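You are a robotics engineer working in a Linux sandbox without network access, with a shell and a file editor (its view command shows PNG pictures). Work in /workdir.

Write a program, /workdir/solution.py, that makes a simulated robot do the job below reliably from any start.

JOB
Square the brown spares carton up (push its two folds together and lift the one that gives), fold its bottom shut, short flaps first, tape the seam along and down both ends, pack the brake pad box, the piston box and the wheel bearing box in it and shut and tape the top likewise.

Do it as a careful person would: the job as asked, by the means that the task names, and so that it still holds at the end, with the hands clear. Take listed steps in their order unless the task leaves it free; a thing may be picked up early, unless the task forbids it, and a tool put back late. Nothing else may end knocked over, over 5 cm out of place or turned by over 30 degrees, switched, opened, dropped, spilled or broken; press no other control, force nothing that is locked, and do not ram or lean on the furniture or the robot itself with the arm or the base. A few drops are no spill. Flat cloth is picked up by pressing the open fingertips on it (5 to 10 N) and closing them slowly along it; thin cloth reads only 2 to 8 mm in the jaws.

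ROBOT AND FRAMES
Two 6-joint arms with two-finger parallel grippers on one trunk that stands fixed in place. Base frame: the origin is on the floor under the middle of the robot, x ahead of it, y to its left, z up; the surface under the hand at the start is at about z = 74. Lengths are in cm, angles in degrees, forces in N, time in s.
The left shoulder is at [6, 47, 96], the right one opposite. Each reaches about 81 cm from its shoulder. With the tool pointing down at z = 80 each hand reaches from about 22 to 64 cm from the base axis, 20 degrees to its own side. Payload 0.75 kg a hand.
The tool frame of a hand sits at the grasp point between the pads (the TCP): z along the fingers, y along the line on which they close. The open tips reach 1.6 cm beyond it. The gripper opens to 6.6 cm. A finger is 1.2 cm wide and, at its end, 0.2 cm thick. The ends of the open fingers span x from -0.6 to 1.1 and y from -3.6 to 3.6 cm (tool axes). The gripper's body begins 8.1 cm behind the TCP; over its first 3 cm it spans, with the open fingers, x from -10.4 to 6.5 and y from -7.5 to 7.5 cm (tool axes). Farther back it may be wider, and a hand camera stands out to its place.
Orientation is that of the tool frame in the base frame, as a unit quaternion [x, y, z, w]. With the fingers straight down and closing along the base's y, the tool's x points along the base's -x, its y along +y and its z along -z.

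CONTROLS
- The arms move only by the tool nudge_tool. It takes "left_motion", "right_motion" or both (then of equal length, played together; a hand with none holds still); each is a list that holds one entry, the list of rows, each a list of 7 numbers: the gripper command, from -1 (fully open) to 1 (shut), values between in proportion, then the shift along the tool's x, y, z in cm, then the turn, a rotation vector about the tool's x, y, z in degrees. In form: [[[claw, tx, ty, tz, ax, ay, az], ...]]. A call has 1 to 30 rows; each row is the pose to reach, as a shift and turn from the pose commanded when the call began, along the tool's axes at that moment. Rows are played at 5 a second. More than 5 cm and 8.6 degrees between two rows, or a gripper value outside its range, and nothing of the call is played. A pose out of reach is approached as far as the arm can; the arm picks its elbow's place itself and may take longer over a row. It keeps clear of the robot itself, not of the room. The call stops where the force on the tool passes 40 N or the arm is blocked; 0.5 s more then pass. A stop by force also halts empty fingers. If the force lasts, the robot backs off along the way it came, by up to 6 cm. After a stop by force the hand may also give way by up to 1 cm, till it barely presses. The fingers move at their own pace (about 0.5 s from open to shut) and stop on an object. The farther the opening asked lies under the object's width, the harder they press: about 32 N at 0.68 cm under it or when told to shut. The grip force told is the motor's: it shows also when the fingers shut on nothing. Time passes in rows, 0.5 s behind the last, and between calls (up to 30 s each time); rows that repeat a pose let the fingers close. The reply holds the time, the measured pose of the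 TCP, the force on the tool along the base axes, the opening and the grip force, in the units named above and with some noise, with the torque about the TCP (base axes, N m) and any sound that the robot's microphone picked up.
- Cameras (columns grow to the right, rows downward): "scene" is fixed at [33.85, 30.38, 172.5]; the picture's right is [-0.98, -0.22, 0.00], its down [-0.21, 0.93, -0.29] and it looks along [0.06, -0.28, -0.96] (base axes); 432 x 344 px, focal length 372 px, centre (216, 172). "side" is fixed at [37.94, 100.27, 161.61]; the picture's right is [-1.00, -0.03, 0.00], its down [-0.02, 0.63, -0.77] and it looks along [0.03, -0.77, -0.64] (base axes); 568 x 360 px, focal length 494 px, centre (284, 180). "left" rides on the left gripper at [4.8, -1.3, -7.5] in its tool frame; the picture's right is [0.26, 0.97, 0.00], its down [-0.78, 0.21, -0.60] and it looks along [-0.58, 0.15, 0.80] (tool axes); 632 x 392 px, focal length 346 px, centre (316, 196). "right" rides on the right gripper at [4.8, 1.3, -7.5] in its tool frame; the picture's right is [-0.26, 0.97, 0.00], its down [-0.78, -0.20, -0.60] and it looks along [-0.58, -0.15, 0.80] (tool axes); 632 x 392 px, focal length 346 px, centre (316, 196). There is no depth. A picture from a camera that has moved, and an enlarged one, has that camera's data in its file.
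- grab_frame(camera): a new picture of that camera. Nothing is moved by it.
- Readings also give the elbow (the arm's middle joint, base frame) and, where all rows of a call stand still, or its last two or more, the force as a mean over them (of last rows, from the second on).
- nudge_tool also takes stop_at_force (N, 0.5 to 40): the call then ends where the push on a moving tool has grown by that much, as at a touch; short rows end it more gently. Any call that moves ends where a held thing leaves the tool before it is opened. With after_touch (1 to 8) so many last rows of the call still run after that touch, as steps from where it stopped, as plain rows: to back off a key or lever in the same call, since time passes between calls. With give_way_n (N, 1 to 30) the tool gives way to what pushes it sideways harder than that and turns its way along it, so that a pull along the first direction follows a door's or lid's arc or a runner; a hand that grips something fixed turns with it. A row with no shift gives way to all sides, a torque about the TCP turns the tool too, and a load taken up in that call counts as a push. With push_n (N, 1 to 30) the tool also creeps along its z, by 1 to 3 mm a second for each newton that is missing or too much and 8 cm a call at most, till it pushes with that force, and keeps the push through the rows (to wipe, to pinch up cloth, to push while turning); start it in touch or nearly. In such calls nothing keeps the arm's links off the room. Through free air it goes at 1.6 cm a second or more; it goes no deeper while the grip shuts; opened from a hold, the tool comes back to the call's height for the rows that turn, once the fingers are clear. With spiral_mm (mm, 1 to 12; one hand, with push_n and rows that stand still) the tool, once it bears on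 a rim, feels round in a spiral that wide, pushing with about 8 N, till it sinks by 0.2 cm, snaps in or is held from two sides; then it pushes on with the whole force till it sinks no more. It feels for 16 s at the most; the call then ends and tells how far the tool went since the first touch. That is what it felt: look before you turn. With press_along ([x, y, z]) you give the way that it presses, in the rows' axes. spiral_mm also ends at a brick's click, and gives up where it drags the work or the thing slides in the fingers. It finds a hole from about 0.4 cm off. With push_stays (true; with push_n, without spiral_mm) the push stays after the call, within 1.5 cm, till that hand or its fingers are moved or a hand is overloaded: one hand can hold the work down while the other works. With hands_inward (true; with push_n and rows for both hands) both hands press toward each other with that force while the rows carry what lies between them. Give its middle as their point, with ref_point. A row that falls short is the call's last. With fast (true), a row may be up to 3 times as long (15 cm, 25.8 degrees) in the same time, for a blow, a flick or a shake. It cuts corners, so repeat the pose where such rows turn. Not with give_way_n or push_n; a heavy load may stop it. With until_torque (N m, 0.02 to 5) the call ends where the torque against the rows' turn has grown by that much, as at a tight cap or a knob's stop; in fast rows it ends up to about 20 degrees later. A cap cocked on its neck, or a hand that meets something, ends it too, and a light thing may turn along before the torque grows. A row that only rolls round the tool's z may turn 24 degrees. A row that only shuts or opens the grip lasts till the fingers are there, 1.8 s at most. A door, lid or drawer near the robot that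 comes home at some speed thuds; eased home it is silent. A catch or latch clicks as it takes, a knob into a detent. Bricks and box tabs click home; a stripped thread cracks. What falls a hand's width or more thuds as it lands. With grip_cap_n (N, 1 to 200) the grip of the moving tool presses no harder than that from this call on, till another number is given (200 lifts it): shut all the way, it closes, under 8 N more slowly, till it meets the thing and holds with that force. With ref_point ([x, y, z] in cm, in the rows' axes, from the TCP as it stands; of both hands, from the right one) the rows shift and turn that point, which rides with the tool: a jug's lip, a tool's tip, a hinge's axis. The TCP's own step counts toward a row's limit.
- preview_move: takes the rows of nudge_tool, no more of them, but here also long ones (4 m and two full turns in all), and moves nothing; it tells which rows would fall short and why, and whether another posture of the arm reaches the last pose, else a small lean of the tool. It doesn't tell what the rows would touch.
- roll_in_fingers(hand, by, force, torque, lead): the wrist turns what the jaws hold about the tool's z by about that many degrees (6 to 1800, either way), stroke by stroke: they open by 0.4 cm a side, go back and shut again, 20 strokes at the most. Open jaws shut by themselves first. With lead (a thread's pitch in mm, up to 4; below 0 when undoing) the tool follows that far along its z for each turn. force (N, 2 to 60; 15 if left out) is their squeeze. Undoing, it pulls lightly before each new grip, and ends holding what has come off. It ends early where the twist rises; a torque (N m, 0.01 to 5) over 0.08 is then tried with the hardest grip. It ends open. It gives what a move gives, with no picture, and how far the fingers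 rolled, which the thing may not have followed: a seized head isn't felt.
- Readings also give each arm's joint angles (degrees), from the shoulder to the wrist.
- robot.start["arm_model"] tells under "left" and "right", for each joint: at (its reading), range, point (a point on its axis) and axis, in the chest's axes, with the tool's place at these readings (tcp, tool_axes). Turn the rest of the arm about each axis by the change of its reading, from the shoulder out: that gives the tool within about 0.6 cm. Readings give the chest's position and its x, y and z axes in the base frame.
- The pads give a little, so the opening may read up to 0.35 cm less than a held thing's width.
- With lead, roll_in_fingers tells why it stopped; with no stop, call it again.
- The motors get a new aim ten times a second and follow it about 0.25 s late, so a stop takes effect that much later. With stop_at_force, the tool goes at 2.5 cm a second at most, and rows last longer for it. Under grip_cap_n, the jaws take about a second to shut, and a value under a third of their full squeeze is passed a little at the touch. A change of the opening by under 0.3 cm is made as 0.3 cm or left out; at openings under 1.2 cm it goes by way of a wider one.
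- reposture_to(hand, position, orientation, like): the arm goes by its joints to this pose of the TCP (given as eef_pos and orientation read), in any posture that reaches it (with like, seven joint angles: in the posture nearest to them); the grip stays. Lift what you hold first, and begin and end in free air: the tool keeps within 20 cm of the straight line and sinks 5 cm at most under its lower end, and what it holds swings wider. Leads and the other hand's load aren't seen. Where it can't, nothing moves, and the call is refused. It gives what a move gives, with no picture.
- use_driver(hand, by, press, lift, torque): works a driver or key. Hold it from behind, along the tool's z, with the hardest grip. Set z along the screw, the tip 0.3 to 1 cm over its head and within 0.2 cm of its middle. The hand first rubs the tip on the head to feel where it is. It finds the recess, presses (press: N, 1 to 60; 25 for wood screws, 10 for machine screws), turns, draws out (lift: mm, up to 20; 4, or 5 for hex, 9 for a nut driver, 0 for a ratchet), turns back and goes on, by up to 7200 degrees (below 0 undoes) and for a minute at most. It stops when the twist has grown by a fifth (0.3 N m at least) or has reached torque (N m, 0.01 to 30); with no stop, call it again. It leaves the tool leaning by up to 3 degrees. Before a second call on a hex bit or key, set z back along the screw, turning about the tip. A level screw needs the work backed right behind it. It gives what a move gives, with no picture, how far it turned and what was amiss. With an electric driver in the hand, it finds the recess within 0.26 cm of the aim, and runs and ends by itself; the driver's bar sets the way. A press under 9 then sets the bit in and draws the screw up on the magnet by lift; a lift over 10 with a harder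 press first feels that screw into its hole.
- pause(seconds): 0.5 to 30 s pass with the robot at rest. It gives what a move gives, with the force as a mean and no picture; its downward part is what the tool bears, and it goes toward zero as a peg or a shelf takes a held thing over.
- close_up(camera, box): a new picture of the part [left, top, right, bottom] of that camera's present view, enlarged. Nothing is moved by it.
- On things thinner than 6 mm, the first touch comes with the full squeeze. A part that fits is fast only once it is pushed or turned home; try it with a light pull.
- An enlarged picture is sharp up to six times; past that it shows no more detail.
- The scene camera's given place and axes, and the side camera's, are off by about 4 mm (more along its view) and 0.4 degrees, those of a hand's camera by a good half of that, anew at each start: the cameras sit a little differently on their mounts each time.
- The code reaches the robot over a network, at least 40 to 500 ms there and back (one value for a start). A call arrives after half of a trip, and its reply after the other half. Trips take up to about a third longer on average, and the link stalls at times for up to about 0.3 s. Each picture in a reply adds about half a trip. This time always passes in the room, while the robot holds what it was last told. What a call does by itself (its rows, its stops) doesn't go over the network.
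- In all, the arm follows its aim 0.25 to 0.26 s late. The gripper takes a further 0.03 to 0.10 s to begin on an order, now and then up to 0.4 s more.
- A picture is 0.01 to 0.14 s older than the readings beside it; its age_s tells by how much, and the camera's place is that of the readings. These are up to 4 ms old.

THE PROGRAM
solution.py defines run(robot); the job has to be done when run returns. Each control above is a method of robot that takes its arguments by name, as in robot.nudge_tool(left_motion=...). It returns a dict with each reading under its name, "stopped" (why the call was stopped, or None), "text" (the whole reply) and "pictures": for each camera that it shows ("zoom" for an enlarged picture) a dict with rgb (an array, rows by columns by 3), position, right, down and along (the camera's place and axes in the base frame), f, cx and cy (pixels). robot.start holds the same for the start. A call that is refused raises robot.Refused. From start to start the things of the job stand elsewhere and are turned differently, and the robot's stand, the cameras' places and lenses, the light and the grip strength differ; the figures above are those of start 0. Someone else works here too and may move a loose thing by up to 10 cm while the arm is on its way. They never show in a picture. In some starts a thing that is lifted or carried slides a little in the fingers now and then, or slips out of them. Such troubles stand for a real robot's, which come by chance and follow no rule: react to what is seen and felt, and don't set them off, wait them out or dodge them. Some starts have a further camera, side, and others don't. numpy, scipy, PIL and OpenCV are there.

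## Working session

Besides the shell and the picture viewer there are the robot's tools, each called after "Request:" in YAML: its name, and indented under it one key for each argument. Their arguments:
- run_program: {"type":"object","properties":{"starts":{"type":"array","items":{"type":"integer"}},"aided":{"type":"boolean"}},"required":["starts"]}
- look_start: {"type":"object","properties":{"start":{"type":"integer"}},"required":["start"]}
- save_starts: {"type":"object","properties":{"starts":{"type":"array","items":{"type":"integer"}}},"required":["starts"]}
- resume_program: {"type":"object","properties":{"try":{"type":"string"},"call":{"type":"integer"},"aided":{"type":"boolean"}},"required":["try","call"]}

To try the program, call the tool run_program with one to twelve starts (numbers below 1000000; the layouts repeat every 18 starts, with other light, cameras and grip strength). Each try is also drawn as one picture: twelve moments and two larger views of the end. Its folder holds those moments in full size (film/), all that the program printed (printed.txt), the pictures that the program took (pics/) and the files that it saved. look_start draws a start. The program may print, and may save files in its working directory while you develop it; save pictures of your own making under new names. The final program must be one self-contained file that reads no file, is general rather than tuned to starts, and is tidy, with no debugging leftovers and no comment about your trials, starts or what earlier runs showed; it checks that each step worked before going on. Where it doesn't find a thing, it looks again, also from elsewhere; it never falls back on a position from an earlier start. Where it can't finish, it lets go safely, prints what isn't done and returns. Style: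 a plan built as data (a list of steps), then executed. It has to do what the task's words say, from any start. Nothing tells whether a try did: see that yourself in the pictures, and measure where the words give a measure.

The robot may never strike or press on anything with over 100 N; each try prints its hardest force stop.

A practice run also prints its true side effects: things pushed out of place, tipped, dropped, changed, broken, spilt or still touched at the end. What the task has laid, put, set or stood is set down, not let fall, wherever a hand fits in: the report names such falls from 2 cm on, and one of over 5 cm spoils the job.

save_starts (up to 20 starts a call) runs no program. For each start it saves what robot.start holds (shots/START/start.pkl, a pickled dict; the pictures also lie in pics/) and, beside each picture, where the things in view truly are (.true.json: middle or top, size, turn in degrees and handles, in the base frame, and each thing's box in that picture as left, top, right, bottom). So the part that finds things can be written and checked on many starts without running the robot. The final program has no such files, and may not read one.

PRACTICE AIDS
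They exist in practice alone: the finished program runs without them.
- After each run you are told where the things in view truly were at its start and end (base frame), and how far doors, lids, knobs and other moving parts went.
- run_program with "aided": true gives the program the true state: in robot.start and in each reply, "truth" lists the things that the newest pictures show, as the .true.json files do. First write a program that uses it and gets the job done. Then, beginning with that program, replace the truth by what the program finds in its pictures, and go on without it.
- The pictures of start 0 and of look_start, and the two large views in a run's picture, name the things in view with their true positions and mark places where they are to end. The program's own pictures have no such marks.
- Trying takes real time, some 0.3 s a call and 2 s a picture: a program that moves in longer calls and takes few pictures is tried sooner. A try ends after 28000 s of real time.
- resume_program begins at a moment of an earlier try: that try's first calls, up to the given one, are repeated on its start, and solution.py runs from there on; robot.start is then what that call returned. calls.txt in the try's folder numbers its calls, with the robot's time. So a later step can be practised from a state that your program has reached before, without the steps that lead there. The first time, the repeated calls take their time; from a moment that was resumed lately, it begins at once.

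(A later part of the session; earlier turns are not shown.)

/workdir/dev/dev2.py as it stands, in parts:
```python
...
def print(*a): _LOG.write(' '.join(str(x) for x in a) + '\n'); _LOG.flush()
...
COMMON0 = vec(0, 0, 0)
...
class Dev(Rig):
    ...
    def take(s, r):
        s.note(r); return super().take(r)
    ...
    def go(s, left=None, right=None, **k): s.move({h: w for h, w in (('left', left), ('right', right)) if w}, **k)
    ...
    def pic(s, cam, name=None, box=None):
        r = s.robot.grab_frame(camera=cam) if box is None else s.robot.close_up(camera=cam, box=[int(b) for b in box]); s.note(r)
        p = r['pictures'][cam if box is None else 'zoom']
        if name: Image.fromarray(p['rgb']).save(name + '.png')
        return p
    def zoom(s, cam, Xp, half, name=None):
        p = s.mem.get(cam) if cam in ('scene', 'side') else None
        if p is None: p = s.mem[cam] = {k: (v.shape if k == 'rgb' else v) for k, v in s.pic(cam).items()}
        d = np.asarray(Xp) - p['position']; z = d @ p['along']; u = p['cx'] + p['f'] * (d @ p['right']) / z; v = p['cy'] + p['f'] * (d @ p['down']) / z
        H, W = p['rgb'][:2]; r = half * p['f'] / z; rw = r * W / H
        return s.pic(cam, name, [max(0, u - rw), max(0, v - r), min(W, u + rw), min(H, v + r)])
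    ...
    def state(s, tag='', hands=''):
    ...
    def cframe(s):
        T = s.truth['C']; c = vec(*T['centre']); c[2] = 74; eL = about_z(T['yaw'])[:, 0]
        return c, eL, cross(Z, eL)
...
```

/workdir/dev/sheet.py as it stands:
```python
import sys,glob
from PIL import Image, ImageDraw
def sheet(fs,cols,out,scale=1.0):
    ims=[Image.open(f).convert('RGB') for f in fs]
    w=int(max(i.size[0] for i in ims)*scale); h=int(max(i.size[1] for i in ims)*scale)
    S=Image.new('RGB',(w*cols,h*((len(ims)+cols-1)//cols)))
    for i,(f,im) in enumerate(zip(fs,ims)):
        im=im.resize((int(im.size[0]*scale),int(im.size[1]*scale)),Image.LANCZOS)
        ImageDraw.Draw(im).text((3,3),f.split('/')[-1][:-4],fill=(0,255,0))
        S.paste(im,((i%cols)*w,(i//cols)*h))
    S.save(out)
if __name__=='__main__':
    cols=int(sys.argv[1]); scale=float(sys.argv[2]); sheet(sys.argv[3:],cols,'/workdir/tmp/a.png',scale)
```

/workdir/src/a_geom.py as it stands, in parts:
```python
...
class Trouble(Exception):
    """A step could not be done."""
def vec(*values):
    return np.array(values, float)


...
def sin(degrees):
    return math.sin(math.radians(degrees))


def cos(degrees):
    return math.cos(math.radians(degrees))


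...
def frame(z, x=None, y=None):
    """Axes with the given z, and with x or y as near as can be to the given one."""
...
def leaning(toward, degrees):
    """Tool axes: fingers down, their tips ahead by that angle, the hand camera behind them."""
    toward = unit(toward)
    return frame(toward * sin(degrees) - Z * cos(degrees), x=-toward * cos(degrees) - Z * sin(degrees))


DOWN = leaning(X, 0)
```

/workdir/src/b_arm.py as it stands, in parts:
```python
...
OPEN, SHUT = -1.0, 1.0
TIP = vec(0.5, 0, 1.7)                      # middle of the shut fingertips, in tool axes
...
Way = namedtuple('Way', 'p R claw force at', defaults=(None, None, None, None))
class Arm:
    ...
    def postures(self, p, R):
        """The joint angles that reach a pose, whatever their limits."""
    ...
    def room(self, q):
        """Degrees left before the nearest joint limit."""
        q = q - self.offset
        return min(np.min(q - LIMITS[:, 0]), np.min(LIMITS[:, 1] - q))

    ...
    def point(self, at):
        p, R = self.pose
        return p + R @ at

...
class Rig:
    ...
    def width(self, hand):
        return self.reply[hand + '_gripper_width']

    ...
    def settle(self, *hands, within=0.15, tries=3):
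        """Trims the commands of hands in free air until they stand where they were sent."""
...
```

```bash
cd /workdir && cat dev/dev2.py dev/mk.sh dev/last.sh dev/e16.py; ls runs dev cal
```

```text
# ---------------------------------------------------------------- dev helpers
import pickle, os, sys, time, traceback
from PIL import Image
np.set_printoptions(precision=2, suppress=True, linewidth=160)
_LOG = open('log.txt', 'w')
def print(*a): _LOG.write(' '.join(str(x) for x in a) + '\n'); _LOG.flush()
def fm(v, n=1): return '(' + ' '.join(f'{x:.{n}f}' for x in np.ravel(v)).replace('-0 ', '0 ') + ')'
FROM = None
OFF0 = {'left': vec(-0.71, -0.24, 0.40, 1.09, 1.81, -0.28), 'right': vec(-0.48, 0.08, -0.09, 3.37, 0.12, -1.55)}
COMMON0 = vec(0, 0, 0)
SHIFT0 = {'left': vec(0.07, 0.22, 0.05) + COMMON0, 'right': vec(-0.02, -0.25, -0.01) + COMMON0}
MOUNT0 = {'left': vec(-0.03, -0.02, -0.01, 0.09, 0.15, 0.09), 'right': vec(0.33, 0.10, 0.02, 0.30, -0.19, -0.50)}
CAMS = {'left': (vec(4.8, -1.3, -7.5), frame(vec(-0.58, 0.15, 0.80), x=vec(0.26, 0.97, 0))),
        'right': (vec(4.8, 1.3, -7.5), frame(vec(-0.58, -0.15, 0.80), x=vec(-0.26, 0.97, 0)))}
def _box(x0, x1, y0, y1, z0, z1, n=4):
    return np.array([(x, y, z) for x in np.linspace(x0, x1, n) for y in np.linspace(y0, y1, n + 2) for z in (z0, z1)])
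BODY = np.vstack([_box(-2, 2, -7.5, 7.5, -7.2, -9.7), _box(-11.4, -4, -2.5, 2.5, -9, -13.3), _box(4.2, 6.2, -3, 3, -7, -9), _box(-3, 3, -3, 3, -12, -20), _box(-2.8, 2.8, -2.6, 2.6, -4.6, -7)])
def boxdist(P, c, R, half):
    d = np.abs((P - c) @ R) - half
    return np.linalg.norm(np.maximum(d, 0), axis=1) + np.minimum(d.max(1), 0)
class Dev(Rig):
    def __init__(s, robot):
        s.truth = {}; s.hist = {}; s.mem = {}; s.ready = False; s.ignore = set()
        super().__init__(robot)
        if FROM:
            s.hist = pickle.load(open(f'/workdir/runs/{FROM}/state.pkl', 'rb')); t = robot.start['clock']
            k = min(s.hist, key=lambda x: abs(x - t)); arms, tr, s.mem = pickle.loads(s.hist[k]); s.truth = {**tr, **s.truth}
            for h in HANDS: s.arms[h].__dict__.update(arms[h])
            s.hist = {a: v for a, v in s.hist.items() if a <= k}; print('resumed', t, k); s.take(robot.start)
        else:
            for h in HANDS: s.arms[h].offset = OFF0[h].copy(); s.arms[h].shift = SHIFT0[h]; s.arms[h].mount = MOUNT0[h]; s.resync(s.arms[h])
        s.ready = True
    def note(s, r):
        for t in r.get('truth', []) or []: s.truth[t['name'].replace('brown spares carton', 'C')] = t
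        ex = [f'{k}={r[k]}' for k in r if 'cx and cy' not in k and not k.startswith(('stops so', 'left_', 'right_', 'chest', 'left joints', 'right joints')) and k not in ('stopped', 'text', 'clock', 'truth', 'pictures', 'arm_model', 'taken')]
        if ex: print('   >>', r.get('clock'), ex)
    def take(s, r):
        s.note(r); return super().take(r)
    def save(s):
        s.hist[s.reply['clock']] = pickle.dumps(({h: dict(a.__dict__) for h, a in s.arms.items()}, s.truth, s.mem)); pickle.dump(s.hist, open('state.pkl', 'wb'))
    def send(s, poses, **o):
        try: super().send(poses, **o)
        finally: s.save()
    def swing(s, h, q):
        super().swing(h, q); s.save()
    def play(s, rows, **o):
        for h, st in rows.items():
            worst = {}
            for q, *_ in st:
                p, R = s.arms[h].pose_of(q); P = p + BODY @ R.T; d = {'table': P[:, 2].min() - 74, 'robot': boxdist(P, vec(-3, 0, 63), np.eye(3), vec(20, 90, 20)).min()}
                for n, t in s.truth.items():
                    if n in s.ignore or 'size' not in t or 'centre' not in t or n == 'C': continue
                    c = vec(*t['centre']); Rt = about_z(t['yaw'])
                    if 'gun' in n:
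                        d[n] = min(boxdist(P, c + Rt @ vec(2.6, 1.25, 0), Rt, vec(4.5, 4.5, 2.9)).min(), boxdist(P, c + Rt @ vec(-9.4, -1.7, 0), Rt, vec(6, 1, 1.6)).min(), boxdist(P, c + Rt @ vec(12, -4, 0), Rt, vec(3.4, 2.3, 2.9)).min())
                    elif n == 'leaflet':
                        Rl = Rt @ turn(X, -28 if (Rt @ Y)[0] > 0 else 28); d[n] = boxdist(P, c - 2.7 * Rt[:, 1] * np.sign(Rt[0, 1]), Rl, vec(21, 0.2, 15)).min()
                    else: d[n] = boxdist(P, c, Rt, vec(*t['size']) / 2).min()
                for n, v in d.items(): worst[n] = min(worst.get(n, 99), v)
            bad = {n: round(v, 1) for n, v in worst.items() if v < 0.2}
            if bad:
                print('COLLISION', h, bad)
                if min(bad.values()) < -0.1: raise Trouble('collision')
        super().play(rows, **o)
    def go(s, left=None, right=None, **k): s.move({h: w for h, w in (('left', left), ('right', right)) if w}, **k)
    def jump(s, h, p, R, at=None, flip=None):
        a = s.arms[h]; p = np.asarray(p, float) - (0 if at is None else R @ at)
        c = [q for q in a.postures(p, R) if a.room(q) > 2 and (flip is None or (q[4] < 0) == flip)]
        if not c: raise Trouble(f'no ik {h} {fm(p)} {a.postures(p, R)}')
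        s.swing(h, min(c, key=lambda q: np.abs(q - a.aim).sum()))
    def pic(s, cam, name=None, box=None):
        r = s.robot.grab_frame(camera=cam) if box is None else s.robot.close_up(camera=cam, box=[int(b) for b in box]); s.note(r)
        p = r['pictures'][cam if box is None else 'zoom']
        if name: Image.fromarray(p['rgb']).save(name + '.png')
        return p
    def zoom(s, cam, Xp, half, name=None):
        p = s.mem.get(cam) if cam in ('scene', 'side') else None
        if p is None: p = s.mem[cam] = {k: (v.shape if k == 'rgb' else v) for k, v in s.pic(cam).items()}
        d = np.asarray(Xp) - p['position']; z = d @ p['along']; u = p['cx'] + p['f'] * (d @ p['right']) / z; v = p['cy'] + p['f'] * (d @ p['down']) / z
        H, W = p['rgb'][:2]; r = half * p['f'] / z; rw = r * W / H
        return s.pic(cam, name, [max(0, u - rw), max(0, v - r), min(W, u + rw), min(H, v + r)])
    def snap(s, name, Xp=(42, 0, 82), half=25):
        s.zoom('scene', Xp, half, name + 'a'); s.zoom('side', Xp, half, name + 'b')
    def state(s, tag='', hands=''):
        T = s.truth; o = f'[{s.reply["clock"]:.1f}] {tag} '
        if 'C' in T: o += f"C{fm(T['C']['centre'])} y{T['C']['yaw']:.0f} t{T['C']['tilt']} "
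        o += 'W' + fm([T['C ' + k]['now'] for k in ('left wall', 'right wall') if 'C ' + k in T][:1], 1)
        for e in ('bottom', 'top'):
            o += ' ' + e[0] + fm([T.get(f'C {k} {e} flap', {'now': np.nan})['now'] for k in ('left', 'right', 'front', 'back')], 0)
        for h in hands:
            h = {'l': 'left', 'r': 'right'}[h]; a = s.arms[h]; p, R = a.pose_of(a.aim); m = a.point(a.at)
            o += f" |{h[0]}{fm(m)} e{fm(m - p - R @ a.at)} F{fm(s.reply.get(h + '_mean force', s.reply[h + '_contact_force']), 0)}"
        print(o.replace('-0)', '0)'))
    def cframe(s):
        T = s.truth['C']; c = vec(*T['centre']); c[2] = 74; eL = about_z(T['yaw'])[:, 0]
        return c, eL, cross(Z, eL)
def look_pose(h, cam, target, down):
    R = frame(np.asarray(target, float) - cam, y=np.asarray(down, float)) @ CAMS[h][1].T
    return np.asarray(cam, float) - R @ CAMS[h][0], R
def run(robot):
    try: main(Dev(robot))
    except Trouble as e: print('TROUBLE', e, traceback.format_exc().split('in main')[0][-12:])
#!/bin/bash
cd /workdir; cat src/a_geom.py src/b_arm.py dev/dev2.py "$@" > solution.py; python3 -m py_compile solution.py && echo ok
#!/bin/bash
# last.sh cols scale glob : log + sheet of newest run
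cd /workdir; R=$(ls -d runs/* | sort -t/ -k2 -n | tail -1); cut -c1-220 $R/log.txt; [ -n "$3" ] && python3 dev/sheet.py $1 $2 $R/$3; true
def gunpose(b):
    t=b.truth['red tape gun']; return t
def main(b):
    b.go(left=[Way(vec(34,30,100),DOWN)],right=[Way(vec(30,-45,95),DOWN)]); b.pic('right'); b.state('','lr')
    t=gunpose(b); print(t); H=vec(*t['handles'][0]); g=H+vec(3.6,0,-1.0)
    b.go(right=[Way(g+6*Z,DOWN,0)]); b.state('','r'); b.settle('right'); b.state('','r')
    b.go(right=[Way(g,DOWN)],speed=1); b.state('','r'); b.settle('right'); b.state('','r')
    b.go(right=[Way(g,DOWN,SHUT)],hold=4); b.state('','r'); print(b.width('right'),b.reply['right_grasp_force']); b.pic('right','a0'); print(gunpose(b))
    b.ignore.add('red tape gun')
    b.go(right=[Way(g+3*Z,DOWN)],speed=0.5,hold=3); b.state('','r'); b.pic('right','a1'); print(gunpose(b),b.reply['right_moment'])
    b.take(b.robot.pause(seconds=5)); b.pic('right','a2'); print(gunpose(b),b.reply['right_moment'])
    b.go(right=[Way(g+3*Z-15*Y,DOWN)],speed=1.5,hold=3); b.state('','r'); b.pic('right','a3'); print(gunpose(b),b.reply['right_moment'])
    b.zoom('side',g+vec(8,-15,0),15,'a4')
    b.go(right=[Way(g-15*Y,DOWN)],speed=0.5,hold=1); b.go(right=[Way(None,None,0)],hold=3); b.go(right=[Way(g-15*Y+15*Z,DOWN)]); b.pic('right','a5'); print(gunpose(b))
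cal:
024_start0.pkl
an.py
ba.py
canon.png
chk.py
env.py
fit.py
fit2.py
trk.py
trk2.py

dev:
dev2.py
e01.py
e02.py
e03.py
e04.py
e05.py
e06.py
e07.py
e08.py
e09.py
e10.py
e11.py
e12.py
e13.py
e14.py
e15.py
e16.py
e17.py
last.sh
lib.py
mk.sh
sheet.py

runs:
002_start1
003_start3
004_start14
005_start14
006_start0
007_start0
008_start0
009_start0
010_start0
011_start0
012_start0
013_start0
014_start0
015_start0
016_start0
017_start0
018_start0
019_start0
020_start0
021_start0
022_start0
023_start0
024_start0
025_start0
025_start6
026_start0
027_start0
```

View /workdir/start0/pics/000_side.png

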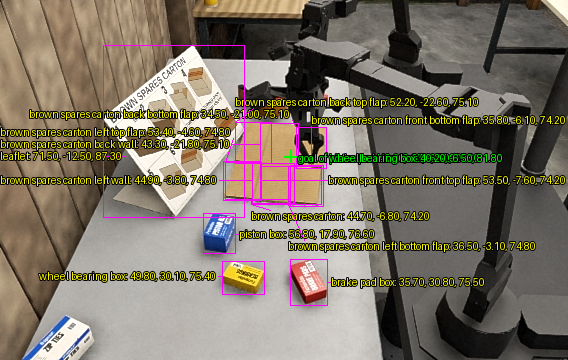

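```bash
cd /workdir && python3 -c "
import json
t=json.load(open('shots/0/pics/'+[f for f in __import__('os').listdir('shots/0/pics') if 'scene.true' in f][0]))
for x in (t if isinstance(t,list) else t.get('things',t)): print(x)
"; cat dev/e15.py | head -60
```

```text
{'name': 'brown spares carton', 'centre': [44.7, -6.8, 74.2], 'size': [21.0, 10.1, 0.4], 'yaw': -95.0, 'tilt': 0, 'foot_top_z': [74.0, 74.3]}
{'name': 'brake pad box', 'centre': [35.7, 30.8, 75.5], 'size': [9.0, 5.0, 3.0], 'yaw': -66.0, 'tilt': 0, 'foot_top_z': [74.0, 77.0], 'box': [194, 260, 221, 301]}
{'name': 'brown spares carton inside', 'top': [40.2, -6.5, 81.8], 'size': [19.8, 13.8], 'yaw': -95.0}
{'name': 'piston box', 'centre': [56.8, 17.9, 76.6], 'size': [7.5, 5.4, 5.2], 'yaw': -100.0, 'tilt': 0, 'foot_top_z': [74.0, 79.2], 'box': [121, 193, 150, 230]}
{'name': 'wheel bearing box', 'centre': [49.8, 30.1, 75.4], 'size': [8.0, 4.6, 2.8], 'yaw': -20.0, 'tilt': 0, 'foot_top_z': [74.0, 76.8], 'box': [134, 248, 172, 282]}
{'name': 'brown spares carton left bottom flap', 'centre': [36.5, -3.1, 74.8], 'handles': [[33.3, -5.2, 74.9]], 'moves': 'turns', 'axis': [-0.09, -1.0, 0.03], 'pivot': [40.3, -3.4, 74.8], 'now': 0.0, 'shut_open': [90.0, 0.0], 'box': [213, 128, 252, 183]}
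{'name': 'brown spares carton front bottom flap', 'centre': [35.8, -6.1, 74.2], 'handles': [[33.1, -2.4, 74.2]], 'moves': 'turns', 'axis': [0.09, 1.0, 0.0], 'pivot': [39.6, -6.4, 74.2], 'now': 0.0, 'shut_open': [90.0, 0.0], 'box': [228, 127, 254, 184]}
{'name': 'brown spares carton left wall', 'centre': [44.9, -3.8, 74.8], 'moves': 'turns', 'axis': [-1.0, 0.09, 0.0], 'pivot': [44.3, -11.3, 74.9], 'now': 2.0, 'shut_open': [90.0, 0.0], 'box': [178, 118, 227, 174]}
{'name': 'brown spares carton back bottom flap', 'centre': [34.5, -21.0, 75.1], 'handles': [[31.2, -24.1, 75.1]], 'moves': 'turns', 'axis': [-0.09, -1.0, 0.0], 'pivot': [38.3, -21.3, 75.1], 'now': 0.0, 'shut_open': [90.0, 0.0], 'box': [228, 72, 273, 134]}
{'name': 'brown spares carton back wall', 'centre': [43.3, -21.8, 75.1], 'moves': 'turns', 'axis': [-1.0, 0.09, 0.0], 'pivot': [42.4, -32.2, 74.9], 'now': 178.0, 'shut_open': [90.0, 0.0], 'box': [193, 68, 243, 128]}
{'name': 'brown spares carton left top flap', 'centre': [53.4, -4.6, 74.8], 'handles': [[56.3, -4.9, 74.8]], 'moves': 'turns', 'axis': [0.09, 1.0, -0.03], 'pivot': [49.6, -4.3, 74.8], 'now': 0.0, 'shut_open': [90.0, 0.0], 'box': [152, 111, 195, 165]}
{'name': 'brown spares carton front top flap', 'centre': [53.5, -7.6, 74.2], 'handles': [[56.5, -7.9, 74.2]], 'moves': 'turns', 'axis': [-0.09, -1.0, 0.0], 'pivot': [49.7, -7.3, 74.2], 'now': 0.0, 'shut_open': [90.0, 0.0], 'box': [151, 110, 193, 165]}
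{'name': 'brown spares carton back top flap', 'centre': [52.2, -22.6, 75.1], 'handles': [[55.2, -22.8, 75.1]], 'moves': 'turns', 'axis': [0.09, 1.0, 0.0], 'pivot': [48.4, -22.2, 75.1], 'now': 0.0, 'shut_open': [90.0, 0.0], 'box': [169, 50, 209, 116]}
{'name': 'leaflet', 'centre': [71.5, -12.5, 87.3], 'size': [42.0, 19.3, 26.5], 'yaw': -109.0, 'tilt': 0, 'foot_top_z': [74.0, 100.5], 'box': [11, 0, 187, 177]}
def main(b):
    rng=np.random.default_rng(1); data=[]
    b.go(left=[([36,25,100],DOWN)],right=[([36,-25,100],DOWN)])
    for k in range(9):
        tg={}
        for h,sg in (('left',1),('right',-1)):
            while True:
                p=np.array([rng.uniform(26,46),sg*rng.uniform(14,40),rng.uniform(92,108)]); a=rng.uniform(0,360)
                R=tilt([math.cos(math.radians(a)),math.sin(math.radians(a)),0],rng.uniform(0,70))@Rz(rng.choice([0,90,-90]))
                s=[q for q,m in ik(h,p,R) if m>20 and q[2]>35 and q[4]>25]
                if s and (p-20*R[:,2])[1]*sg>12: break
            b.jump(h,p,R,flip=False); tg[h]=s[0]
        for n in range(12):
            rows={}; sc=rng.choice([0.5,1.5,3]); N=int(rng.choice([1,3,6])); q0={}
            for h in tg:
                q0[h]=near_ik(h,*b.cmd[h],joints(b.last,h)); q1=tg[h]+rng.uniform(-1,1,6)*sc*[1,.7,.7,1,1,1]
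                if np.abs(q1-q0[h]).max()/N>1.8: N=int(np.abs(q1-q0[h]).max()/1.8)+1
                rows[h]=q1
            prev={h:near_ik(h,*b.pose(h),joints(b.last,h)) for h in tg}
            try: b.play({h:[(*fk(h,q0[h]+(q1-q0[h])*(i+1)/N)[:2],-1) for i in range(N)] for h,q1 in rows.items()})
            except Stop: break
            for h in tg: data.append((h,N,q0[h],rows[h],prev[h],near_ik(h,*b.pose(h),joints(b.last,h)),b.force(h),b.last[h+'_moment']))
    pickle.dump(data,open('trk.pkl','wb'))
```

```bash
cd /workdir && sed -i 's/^COMMON0 = vec(0, 0, 0)/COMMON0 = vec(0.65, -0.35, -0.1)/' dev/dev2.py && cat > dev/e16.py <<'EOF'
def gunpose(b):
    t=b.truth['red tape gun']; return {k:t[k] for k in ('centre','yaw','tilt','foot_top_z','handles')}
def main(b):
    b.go(left=[Way(vec(34,30,100),DOWN)],right=[Way(vec(30,-45,95),DOWN)]); b.pic('right'); b.state('','lr')
    t=gunpose(b); print(t); H=vec(*t['handles'][0]); g=H+vec(3.3,0,-1.0)
    b.go(right=[Way(g+6*Z,DOWN,-0.5)]); b.state('','r'); b.settle('right'); b.state('','r'); b.pic('right','a0')
    b.go(right=[Way(g,DOWN)],speed=1); b.state('','r'); b.settle('right'); b.state('','r')
    b.go(right=[Way(g,DOWN,SHUT)],hold=4); b.state('','r'); print(b.width('right'),b.reply['right_grasp_force']); b.pic('right','a1'); print(gunpose(b))
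    b.ignore.add('red tape gun')
    b.go(right=[Way(g+3*Z,DOWN)],speed=0.5,hold=3); b.state('','r'); b.pic('right'); print(gunpose(b),b.reply['right_moment'])
    b.take(b.robot.pause(seconds=5)); b.pic('right','a2'); print(gunpose(b),b.reply['right_moment'])
    b.go(right=[Way(g+3*Z-15*Y,DOWN)],speed=1.5,hold=3); b.state('','r'); b.pic('right'); print(gunpose(b),b.reply['right_moment'])
    b.zoom('side',g+vec(8,-15,0),15,'a4')
    b.go(right=[Way(g-15*Y,DOWN)],speed=0.5,hold=1); b.go(right=[Way(None,None,-0.5)],hold=3); b.go(right=[Way(g-15*Y+15*Z,DOWN)]); b.pic('right','a5'); print(gunpose(b))
EOF
dev/mk.sh dev/e16.py
```

```text
ok
```

Request:
run_program:
  starts: [0]
  aided: true

```text
start 0: the program ran to its end; ended at 36 s after 21 calls; force stops 0; side effects: spares gun was pushed out of place; picture: runs/028_start0/film.png
truly, at the start (base frame, cm): brown spares carton middle [44.7, -6.8, 74.2], turned -95.0 degrees; brake pad box middle [35.7, 30.8, 75.5], turned -66.0 degrees; brown spares carton inside top [40.2, -6.5, 81.8], turned -95.0 degrees; piston box middle [56.8, 17.9, 76.6], turned -100.0 degrees; wheel bearing box middle [49.8, 30.1, 75.4], turned -20.0 degrees; brown spares carton left bottom flap middle [36.5, -3.1, 74.8], turned to 0.0 degrees (shut 90.0, open 0.0); brown spares carton front bottom flap middle [35.8, -6.1, 74.2], turned to 0.0 degrees (shut 90.0, open 0.0); brown spares carton left wall middle [44.9, -3.8, 74.8], turned to 2.0 degrees (shut 90.0, open 0.0); brown spares carton back bottom flap middle [34.5, -21.0, 75.1], turned to 0.0 degrees (shut 90.0, open 0.0); brown spares carton back wall middle [43.3, -21.8, 75.1], turned to 178.0 degrees (shut 90.0, open 0.0); brown spares carton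 left top flap middle [53.4, -4.6, 74.8], turned to 0.0 degrees (shut 90.0, open 0.0); brown spares carton front top flap middle [53.5, -7.6, 74.2], turned to 0.0 degrees (shut 90.0, open 0.0); brown spares carton back top flap middle [52.2, -22.6, 75.1], turned to 0.0 degrees (shut 90.0, open 0.0); leaflet middle [71.5, -12.5, 87.3], turned -109.0 degrees
truly, at the end (base frame, cm): brown spares carton middle [44.7, -6.8, 74.2], turned -95.0 degrees; brake pad box middle [35.7, 30.8, 75.5], turned -66.0 degrees; brown spares carton inside top [40.2, -6.5, 81.8], turned -95.0 degrees; piston box middle [56.8, 17.9, 76.6], turned -100.0 degrees; wheel bearing box middle [49.8, 30.1, 75.4], turned -20.0 degrees; red tape gun middle [44.1, -58.2, 76.9], turned 0.0 degrees; brown spares carton back wall middle [43.3, -21.8, 75.1], turned to 178.0 degrees (shut 90.0, open 0.0); brown spares carton left bottom flap middle [36.5, -3.1, 74.8], turned to 0.0 degrees (shut 90.0, open 0.0); brown spares carton back bottom flap middle [34.5, -21.0, 75.1], turned to 0.0 degrees (shut 90.0, open 0.0); brown spares carton back top flap middle [52.2, -22.6, 75.1], turned to 0.0 degrees (shut 90.0, open 0.0); brown spares carton left wall middle [44.9, -3.8, 74.8], turned to 2.0 degrees (shut 90.0, open 0.0); brown spares carton front bottom flap middle [35.8, -6.1, 74.2], turned to 0.0 degrees (shut 90.0, open 0.0)
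truly, parts that move: brown spares carton left bottom flap turns from 90 (shut) to 0 (open) degrees: 0 at the start, 0 to 0 on the way, 0 at the end; brown spares carton front bottom flap turns from 90 (shut) to 0 (open) degrees: 0 at the start, 0 to 0 on the way, 0 at the end; brown spares carton left wall turns from 90 (shut) to 0 (open) degrees: 2 at the start, 2 to 2 on the way, 2 at the end; brown spares carton back bottom flap turns from 90 (shut) to 0 (open) degrees: 0 at the start, 0 to 0 on the way, 0 at the end; brown spares carton back wall turns from 90 (shut) to 0 (open) degrees: 178 at the start, 178 to 178 on the way, 178 at the end; brown spares carton left top flap turns from 90 (shut) to 0 (open) degrees: 0 at the start, 0 to 0 on the way, 0 at the end; brown spares carton front top flap turns from 90 (shut) to 0 (open) degrees: 0 at the start, 0 to 0 on the way, 0 at the end; brown spares carton back top flap turns from 90 (shut) to 0 (open) degrees: 0 at the start, 0 to 0 on the way, 0 at the end
```

```bash
cd /workdir && dev/last.sh 3 0.6 'a*.png'
```

```text
[3.3]  C(44.7 -6.8 74.2) y-95 t0 W(2.0) b(0 0 0 0) t(0 0 0 0) |l(34.1 30.0 100.4) e(0.1 -0.0 0.4) F(3 -2 1) |r(30.1 -44.8 95.4) e(0.1 0.2 0.4) F(4 1 1)
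{'centre': [44.4, -43.5, 76.9], 'yaw': 0.0, 'tilt': 0, 'foot_top_z': [74.0, 79.8], 'handles': [[35.0, -45.2, 76.9]]}
[6.0]  C(44.7 -6.8 74.2) y-95 t0 W(2.0) b(0 0 0 0) t(0 0 0 0) |r(38.5 -44.9 82.4) e(0.2 0.3 0.5) F(-3 0 1)
[8.2]  C(44.7 -6.8 74.2) y-95 t0 W(2.0) b(0 0 0 0) t(0 0 0 0) |r(38.4 -45.2 81.9) e(0.1 -0.0 -0.0) F(2 0 0)
[11.0]  C(44.7 -6.8 74.2) y-95 t0 W(2.0) b(0 0 0 0) t(0 0 0 0) |r(38.3 -45.1 75.8) e(0.0 0.1 -0.1) F(2 0 2)
[11.0]  C(44.7 -6.8 74.2) y-95 t0 W(2.0) b(0 0 0 0) t(0 0 0 0) |r(38.3 -45.1 75.8) e(0.0 0.1 -0.1) F(2 0 2)
[13.1]  C(44.7 -6.8 74.2) y-95 t0 W(2.0) b(0 0 0 0) t(0 0 0 0) |r(38.3 -45.1 75.8) e(-0.0 0.1 -0.1) F(1 0 3)
2.18 32.1
{'centre': [44.4, -43.4, 76.9], 'yaw': -1.0, 'tilt': 0, 'foot_top_z': [74.0, 79.8], 'handles': [[35.0, -45.0, 76.9]]}
[16.5]  C(44.7 -6.8 74.2) y-95 t0 W(2.0) b(0 0 0 0) t(0 0 0 0) |r(38.1 -45.1 78.5) e(-0.2 0.1 -0.4) F(0 0 -7)
{'centre': [44.2, -43.3, 78.6], 'yaw': 0.0, 'tilt': 9, 'foot_top_z': [73.2, 83.9], 'handles': [[35.0, -44.9, 80.0]]} [-0.06, -0.05, 0.02]
{'centre': [44.4, -43.3, 78.7], 'yaw': 0.0, 'tilt': 9, 'foot_top_z': [73.2, 84.1], 'handles': [[35.1, -44.9, 80.1]]} [-0.09, 0.05, 0.01]
[27.1]  C(44.7 -6.8 74.2) y-95 t0 W(2.0) b(0 0 0 0) t(0 0 0 0) |r(38.2 -59.8 78.4) e(-0.1 0.4 -0.5) F(-4 2 0)
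{'centre': [44.2, -57.8, 78.4], 'yaw': 0.0, 'tilt': 8, 'foot_top_z': [73.2, 83.7], 'handles': [[35.0, -59.6, 79.7]]} [-0.16, -0.29, 0.04]
{'centre': [44.1, -58.2, 76.9], 'yaw': 0.0, 'tilt': 0, 'foot_top_z': [74.0, 79.8], 'handles': [[34.7, -59.9, 76.9]]}
```

View /workdir/tmp/a.png

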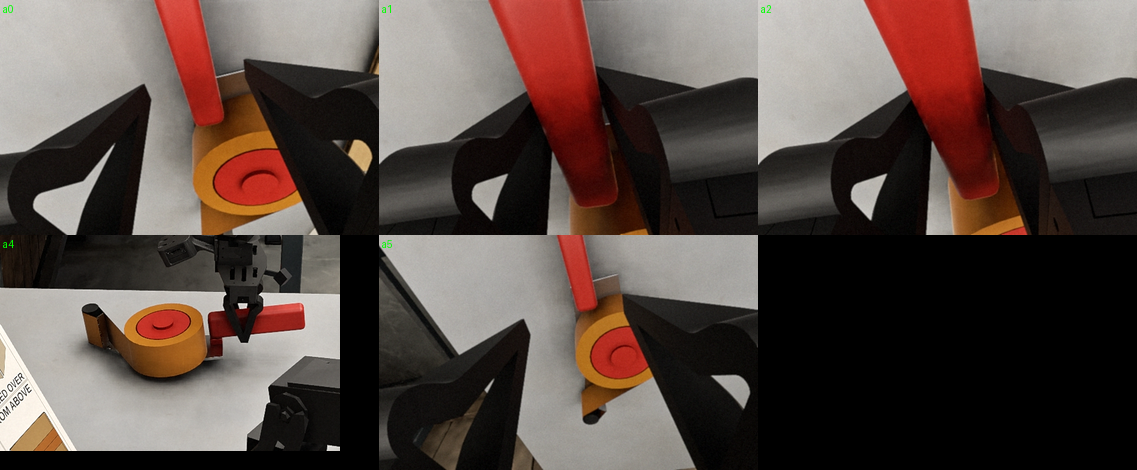

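```bash
cd /workdir
tail -3 runs/028_start0/calls.txt | cut -c1-150
cat > dev/e18.py <<'EOF'
FROM='028_start0'
LEAD=vec(0,0,1.7); TRAIL=vec(1,0,1.7)
def trial(b,aA,aC,hC,F,tag):
    b.pic('scene'); c,eL,eH=b.cframe(); A=c-10.5*eL; C=c+25.5*eL
    RA=leaning(eL,aA); RC=leaning(-eL,aC)
    b.go(left=[Way(A-1.5*eL+2*Z,RA,SHUT,at=LEAD)],right=[Way(C+1.5*eL+2*Z,RC,SHUT,at=LEAD)]); b.settle('left','right')
    b.go(left=[Way(A-2.0*eL,RA,force=-6*Z,at=TRAIL)],right=[Way(C+2.0*eL,RC,force=-6*Z,at=TRAIL)],speed=0.7,hold=1); b.state('touch','lr')
    zt=b.arms['right'].point(TRAIL)[2]-74
    b.go(right=[Way(C+1.0*eL+(hC+zt)*Z,RC,at=LEAD)],speed=0.7); b.settle('right',within=0.1)
    b.go(left=[Way(A+sin(aA)*Z,RA,force=-4*Z+3*eL,at=LEAD)],right=[Way(C+(hC+zt)*Z,RC,force=-2*eL,at=LEAD)],speed=0.4); b.state('contact','lr')
    for k in range(1,5):
        f=F*k/4
        b.go(left=[Way(A+sin(aA)*Z,RA,force=-4*Z+f*eL,at=LEAD)],right=[Way(C+(hC+zt)*Z,RC,force=-f*eL,at=LEAD)],hold=1)
    b.zoom('scene',c,25); b.state('push','lr')
    b.go(right=[Way(C+(hC+zt+2)*Z,RC,force=-F*eL,at=LEAD)],speed=0.5,hold=2); b.zoom('side',c+7*eL,16,tag); b.state('lift','lr')
    if b.truth['C left wall']['now']>3: raise Trouble('opened')
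    b.go(right=[Way(C+(hC+zt)*Z,RC,force=-F*eL,at=LEAD)],speed=0.5)
    b.go(left=[Way(A-2*eL+Z,RA,at=LEAD)],right=[Way(C+2*eL+Z,RC,at=LEAD)],speed=0.5)
def main(b):
    b.go(left=[Way(vec(42,12,85),leaning(-Y,20),SHUT)],right=[Way(vec(40,-38,88),leaning(Y,30),SHUT)])
    trial(b,20,30,0.9,20,'a0')
    trial(b,15,0,0.4,20,'a1')
    trial(b,25,30,0.8,24,'a2')
EOF
dev/mk.sh dev/e18.py
```

```text
19 33.3 s nudge_tool
20 35.4 s nudge_tool
21 35.8 s grab_frame
ok
```

Request:
resume_program:
  try: "028_start0"
  call: 20
  aided: true

```text
start 0: the program ran to its end; ended at 56 s after 14 calls; force stops 0; side effects: spares gun was pushed out of place; spares carton back is still touched; spares carton left is still touched; picture: runs/029_start0/film.png
truly, at the start (base frame, cm): brown spares carton middle [44.7, -6.8, 74.2], turned -95.0 degrees; brake pad box middle [35.7, 30.8, 75.5], turned -66.0 degrees; brown spares carton inside top [40.2, -6.5, 81.8], turned -95.0 degrees; piston box middle [56.8, 17.9, 76.6], turned -100.0 degrees; wheel bearing box middle [49.8, 30.1, 75.4], turned -20.0 degrees; brown spares carton left bottom flap middle [36.5, -3.1, 74.8], turned to 0.0 degrees (shut 90.0, open 0.0); brown spares carton front bottom flap middle [35.8, -6.1, 74.2], turned to 0.0 degrees (shut 90.0, open 0.0); brown spares carton left wall middle [44.9, -3.8, 74.8], turned to 2.0 degrees (shut 90.0, open 0.0); brown spares carton back bottom flap middle [34.5, -21.0, 75.1], turned to 0.0 degrees (shut 90.0, open 0.0); brown spares carton back wall middle [43.3, -21.8, 75.1], turned to 178.0 degrees (shut 90.0, open 0.0); brown spares carton left top flap middle [53.4, -4.6, 74.8], turned to 0.0 degrees (shut 90.0, open 0.0);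 brown spares carton front top flap middle [53.5, -7.6, 74.2], turned to 0.0 degrees (shut 90.0, open 0.0); brown spares carton back top flap middle [52.2, -22.6, 75.1], turned to 0.0 degrees (shut 90.0, open 0.0); leaflet middle [71.5, -12.5, 87.3], turned -109.0 degrees
truly, at the end (base frame, cm): brown spares carton middle [44.8, -6.6, 74.2], turned -95.0 degrees; brake pad box middle [35.7, 30.8, 75.5], turned -66.0 degrees; brown spares carton inside top [40.4, -6.2, 81.9], turned -95.0 degrees; piston box middle [56.8, 17.9, 76.6], turned -100.0 degrees; wheel bearing box middle [49.8, 30.1, 75.4], turned -20.0 degrees; brown spares carton left wall middle [45.1, -3.6, 75.0], turned to 3.0 degrees (shut 90.0, open 0.0); brown spares carton right wall middle [43.2, -24.5, 74.6], turned to 3.0 degrees (shut 90.0, open 0.0); brown spares carton back wall middle [43.5, -21.5, 75.3], turned to 177.0 degrees (shut 90.0, open 0.0); brown spares carton left bottom flap middle [36.7, -2.8, 75.0], turned to 0.0 degrees (shut 90.0, open 0.0); brown spares carton right bottom flap middle [34.7, -23.7, 74.6], turned to -0.0 degrees (shut 90.0, open 0.0); brown spares carton left top flap middle [53.6, -4.4, 75.0], turned to 0.0 degrees (shut 90.0, open 0.0); brown spares carton right top flap middle [51.7, -25.3, 74.5], turned to -0.0 degrees (shut 90.0, open 0.0); brown spares carton front bottom flap middle [36.0, -5.8, 74.2], turned to 0.0 degrees (shut 90.0, open 0.0); brown spares carton back bottom flap middle [34.6, -20.7, 75.4], turned to 0.0 degrees (shut 90.0, open 0.0); brown spares carton front top flap middle [53.7, -7.4, 74.2], turned to -0.0 degrees (shut 90.0, open 0.0); brown spares carton back top flap middle [52.3, -22.3, 75.3], turned to 0.0 degrees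 (shut 90.0, open 0.0)
truly, parts that move: brown spares carton left bottom flap turns from 90 (shut) to 0 (open) degrees: 0 at the start, 0 to 0 on the way, 0 at the end; brown spares carton front bottom flap turns from 90 (shut) to 0 (open) degrees: 0 at the start, 0 to 0 on the way, 0 at the end; brown spares carton left wall turns from 90 (shut) to 0 (open) degrees: 2 at the start, 2 to 3 on the way, 3 at the end; brown spares carton back bottom flap turns from 90 (shut) to 0 (open) degrees: 0 at the start, 0 to 0 on the way, 0 at the end; brown spares carton back wall turns from 90 (shut) to 0 (open) degrees: 178 at the start, 177 to 178 on the way, 177 at the end; brown spares carton left top flap turns from 90 (shut) to 0 (open) degrees: 0 at the start, 0 to 0 on the way, 0 at the end; brown spares carton front top flap turns from 90 (shut) to 0 (open) degrees: 0 at the start, 0 to 0 on the way, -0 at the end; brown spares carton back top flap turns from 90 (shut) to 0 (open) degrees: 0 at the start, 0 to 0 on the way, 0 at the end
```

```bash
cd /workdir && dev/last.sh 3 0.7 'a*.png'
```

```text
resumed 35.4 35.4
[46.8] touch C(44.7 -6.8 74.2) y-95 t0 W(2.0) b(0 0 0 0) t(0 0 0 0) |l(45.6 6.2 73.7) e(-0.1 0.5 -0.3) F(-9 11 14) |r(42.0 -34.4 73.7) e(-0.3 -0.2 -0.3) F(-6 -4 12)
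[50.6] contact C(44.7 -6.5 74.2) y-95 t0 W(2.0) b(0 0 0 0) t(0 0 0 0) |l(45.6 4.2 74.1) e(-0.0 0.5 -0.3) F(-3 7 4) |r(42.5 -32.0 74.7) e(-0.0 0.2 0.1) F(-3 -2 0)
   >> 56.0 ['stopped in row 2 (left hand)=the arm was blocked (hand on something outside); the commanded pose is now the measured one']
TROUBLE a move ended early: stopped in row 2 (left hand): the arm was blocked (hand on something outside); the commanded pose is now the measured one , line 444, Traceback (most recent call last):
  File "/workdir/dev/sheet.py", line 13, in <module>
    cols=int(sys.argv[1]); scale=float(sys.argv[2]); sheet(sys.argv[3:],cols,'/workdir/tmp/a.png',scale)
                                                     ~~~~~^^^^^^^^^^^^^^^^^^^^^^^^^^^^^^^^^^^^^^^^^^^^^^
  File "/workdir/dev/sheet.py", line 4, in sheet
    ims=[Image.open(f).convert('RGB') for f in fs]
         ~~~~~~~~~~^^^
    fp = builtins.open(filename, "rb")
FileNotFoundError: [Errno 2] No such file or directory: 'runs/029_start0/a*.png'
```

```bash
cd /workdir
cat runs/029_start0/calls.txt | tail -16 | tr '\n' ';'
cat > dev/e19.py <<'EOF'
FROM='029_start0'
LEAD=vec(0,0,1.7); TRAIL=vec(1,0,1.7)
def main(b):
    b.zoom('scene',(44,-12,75),25); b.state('res','lr')
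    c,eL,eH=b.cframe(); A=c-10.5*eL; C=c+25.5*eL; aA,aC=20,30; hC=0.6
    RA=leaning(eL,aA); RC=leaning(-eL,aC)
    def both(f,dz,dx=0,**k): b.go(left=[Way(A+sin(aA)*Z,RA,force=-4*Z+f*eL,at=LEAD)],right=[Way(C+(hC+dz)*Z-dx*eL,RC,force=-f*eL,at=LEAD)],**k)
    both(7,0,hold=1); both(13,0,hold=1); b.zoom('scene',c,25); b.state('push','lr')
    for dz in (1,2,3,4.5,6):
        both(13,dz,15-math.sqrt(225-dz*dz),speed=0.5,hold=1); b.zoom('side',c+7*eL,16,f'a{dz}'); b.state(f'lift{dz}','lr')
EOF
dev/mk.sh dev/e19.py
```

```text
19 33.3 s nudge_tool;20 35.4 s nudge_tool;21 39.5 s nudge_tool;22 39.9 s grab_frame;23 41.8 s nudge_tool;24 42.9 s nudge_tool;25 44.0 s nudge_tool;26 45.1 s nudge_tool;27 46.8 s nudge_tool;28 47.9 s nudge_tool;29 49.0 s nudge_tool;30 50.6 s nudge_tool;31 51.9 s nudge_tool;32 53.1 s nudge_tool;33 54.5 s nudge_tool;34 56.0 s nudge_tool;ok
```

Request:
resume_program:
  try: "029_start0"
  call: 30
  aided: true

```text
start 0: the program ran to its end; ended at 67 s after 15 calls; force stops 0; side effects: spares gun was pushed out of place; picture: runs/030_start0/film.png
truly, at the start (base frame, cm): brown spares carton middle [44.7, -6.8, 74.2], turned -95.0 degrees; brake pad box middle [35.7, 30.8, 75.5], turned -66.0 degrees; brown spares carton inside top [40.2, -6.5, 81.8], turned -95.0 degrees; piston box middle [56.8, 17.9, 76.6], turned -100.0 degrees; wheel bearing box middle [49.8, 30.1, 75.4], turned -20.0 degrees; brown spares carton left bottom flap middle [36.5, -3.1, 74.8], turned to 0.0 degrees (shut 90.0, open 0.0); brown spares carton front bottom flap middle [35.8, -6.1, 74.2], turned to 0.0 degrees (shut 90.0, open 0.0); brown spares carton left wall middle [44.9, -3.8, 74.8], turned to 2.0 degrees (shut 90.0, open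 0.0); brown spares carton back bottom flap middle [34.5, -21.0, 75.1], turned to 0.0 degrees (shut 90.0, open 0.0); brown spares carton back wall middle [43.3, -21.8, 75.1], turned to 178.0 degrees (shut 90.0, open 0.0); brown spares carton left top flap middle [53.4, -4.6, 74.8], turned to 0.0 degrees (shut 90.0, open 0.0); brown spares carton front top flap middle [53.5, -7.6, 74.2], turned to 0.0 degrees (shut 90.0, open 0.0); brown spares carton back top flap middle [52.2, -22.6, 75.1], turned to 0.0 degrees (shut 90.0, open 0.0); leaflet middle [71.5, -12.5, 87.3], turned -109.0 degrees
truly, at the end (base frame, cm): brown spares carton middle [42.0, -10.5, 74.2], turned -87.0 degrees; brake pad box middle [35.7, 30.8, 75.5], turned -66.0 degrees; brown spares carton inside top [37.6, -10.8, 81.8], turned -87.0 degrees; piston box middle [56.8, 17.9, 76.6], turned -100.0 degrees; wheel bearing box middle [49.8, 30.1, 75.4], turned -20.0 degrees; brown spares carton back wall middle [42.9, -25.5, 75.1], turned to 178.0 degrees (shut 90.0, open 0.0); brown spares carton left wall middle [41.8, -7.5, 74.8], turned to 2.0 degrees (shut 90.0, open 0.0); brown spares carton back bottom flap middle [34.1, -26.0, 75.1], turned to 0.0 degrees (shut 90.0, open 0.0); brown spares carton left top flap middle [50.3, -7.0, 74.8], turned to -0.0 degrees (shut 90.0, open 0.0); brown spares carton left bottom flap middle [33.4, -8.0, 74.8], turned to 0.0 degrees (shut 90.0, open 0.0); brown spares carton back top flap middle [51.8, -24.9, 75.1], turned to -0.0 degrees (shut 90.0, open 0.0); brown spares carton front top flap middle [50.9, -10.0, 74.2], turned to 0.0 degrees (shut 90.0, open 0.0); brown spares carton front bottom flap middle [33.2, -11.1, 74.2], turned to 0.0 degrees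 (shut 90.0, open 0.0); red tape gun middle [44.1, -58.2, 76.9], turned 0.0 degrees; leaflet middle [71.5, -12.5, 87.3], turned -109.0 degrees
truly, parts that move: brown spares carton left bottom flap turns from 90 (shut) to 0 (open) degrees: 0 at the start, 0 to 0 on the way, 0 at the end; brown spares carton front bottom flap turns from 90 (shut) to 0 (open) degrees: 0 at the start, 0 to 0 on the way, 0 at the end; brown spares carton left wall turns from 90 (shut) to 0 (open) degrees: 2 at the start, 2 to 2 on the way, 2 at the end; brown spares carton back bottom flap turns from 90 (shut) to 0 (open) degrees: 0 at the start, 0 to 0 on the way, 0 at the end; brown spares carton back wall turns from 90 (shut) to 0 (open) degrees: 178 at the start, 178 to 178 on the way, 178 at the end; brown spares carton left top flap turns from 90 (shut) to 0 (open) degrees: 0 at the start, 0 to 0 on the way, -0 at the end; brown spares carton front top flap turns from 90 (shut) to 0 (open) degrees: 0 at the start, 0 to 0 on the way, 0 at the end; brown spares carton back top flap turns from 90 (shut) to 0 (open) degrees: 0 at the start, 0 to 0 on the way, -0 at the end
```

```bash
cd /workdir && dev/last.sh 3 0.7 'a*.png'
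```

```text
resumed 50.6 50.6
[50.6] res C(44.7 -6.5 74.2) y-95 t0 W(2.0) b(0 0 0 0) t(0 0 0 0) |l(45.6 4.2 74.1) e(-0.0 0.5 -0.3) F(-4 8 5) |r(42.4 -32.0 74.7) e(-0.0 0.2 0.1) F(-3 -2 1)
[54.3] push C(44.7 -6.5 74.2) y-95 t0 W(2.0) b(0 0 0 0) t(0 0 0 0) |l(45.6 4.1 74.1) e(-0.0 0.1 -0.3) F(8 8 1) |r(42.7 -32.0 74.8) e(0.2 -0.1 0.2) F(-3 -15 2)
[56.6] lift1 C(42.0 -10.5 74.2) y-87 t0 W(2.0) b(0 0 0 0) t(0 0 0 0) |l(41.8 0.7 74.3) e(-3.8 -3.3 -0.1) F(3 -2 -2) |r(41.6 -29.0 76.0) e(-0.9 2.9 0.4) F(2 2 -4)
[59.0] lift2 C(42.0 -10.5 74.2) y-87 t0 W(2.0) b(0 0 0 0) t(0 0 0 0) |l(41.8 0.6 74.3) e(-3.8 -3.3 -0.0) F(3 -3 -3) |r(41.6 -29.0 77.0) e(-0.9 2.7 0.4) F(2 1 -3)
[61.4] lift3 C(42.0 -10.5 74.2) y-87 t0 W(2.0) b(0 0 0 0) t(0 0 0 0) |l(41.9 0.6 74.4) e(-3.8 -3.4 0.1) F(2 -2 -2) |r(41.6 -28.9 77.9) e(-0.9 2.7 0.3) F(-1 0 -4)
[64.0] lift4.5 C(42.0 -10.5 74.2) y-87 t0 W(2.0) b(0 0 0 0) t(0 0 0 0) |l(41.9 0.6 74.5) e(-3.8 -3.4 0.1) F(2 -2 -2) |r(41.7 -28.6 79.5) e(-0.8 2.7 0.4) F(1 0 -4)
[66.6] lift6 C(42.0 -10.5 74.2) y-87 t0 W(2.0) b(0 0 0 0) t(0 0 0 0) |l(41.9 0.5 74.5) e(-3.7 -3.4 0.2) F(1 -2 -2) |r(41.7 -28.0 81.0) e(-0.9 2.6 0.4) F(0 0 -4)
```

```bash
cd /workdir
cat > dev/e20.py <<'EOF'
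FROM='028_start0'
LEAD=vec(0,0,1.7); TRAIL=vec(1,0,1.7)
def main(b):
    b.pic('scene'); c,eL,eH=b.cframe(); A=c-10.5*eL; B=c+10.5*eL; C=c+25.5*eL
    al=33; RL=frame(eH*sin(al)-Z*cos(al),x=-eL); RC=leaning(-eL,32)
    P=c+1.0*eL-12.3*eH
    print([ (np.round(q),b.arms['left'].room(q)) for q in b.arms['left'].postures(P,RL)])
    b.go(left=[Way(P-2*eH+10*Z,RL,SHUT,at=TIP)],right=[Way(C+3*eL+10*Z,RC,OPEN,at=TRAIL)])
    b.go(left=[Way(P-2*eH+2*Z,RL,SHUT,at=TIP)],right=[Way(C+2.5*eL+2*Z,RC,at=TRAIL)]); b.settle('left','right')
    b.go(left=[Way(P-1.5*eH,RL,force=-2*Z,at=TIP)],right=[Way(C+2.5*eL,RC,force=-2*Z,at=TRAIL)],speed=0.7,hold=1); b.state('touch','lr')
    zl=b.arms['left'].point(TIP)[2]-74
    b.go(left=[Way(P-1.2*eH+(zl+0.8)*Z,RL,at=TIP)],speed=0.7); b.settle('left',within=0.1); b.state('hover','l')
    b.go(left=[Way(P+0.4*eH+(zl+0.8)*Z,RL,at=TIP)],speed=0.4); b.state('in','l')
    b.go(left=[Way(P+0.4*eH+(zl+0.3)*Z,RL,force=-7*Z,at=TIP)],speed=0.4,hold=2); b.zoom('side',P,5,'a0'); b.state('down','l')
    b.go(right=[Way(C+0.5*Z,RC,force=-4*eL,at=LEAD)],speed=0.5); b.state('contact','lr')
    for th in (8,16,30):
        b.go(right=[Way(B+15*(cos(th)*eL+sin(th)*Z),RC,force=-4*eL,at=LEAD)],speed=0.5); b.zoom('side',c+7*eL,16,f'a{th}'); b.state(f'lift{th}','lr')
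EOF
dev/mk.sh dev/e20.py
```

```text
ok
```

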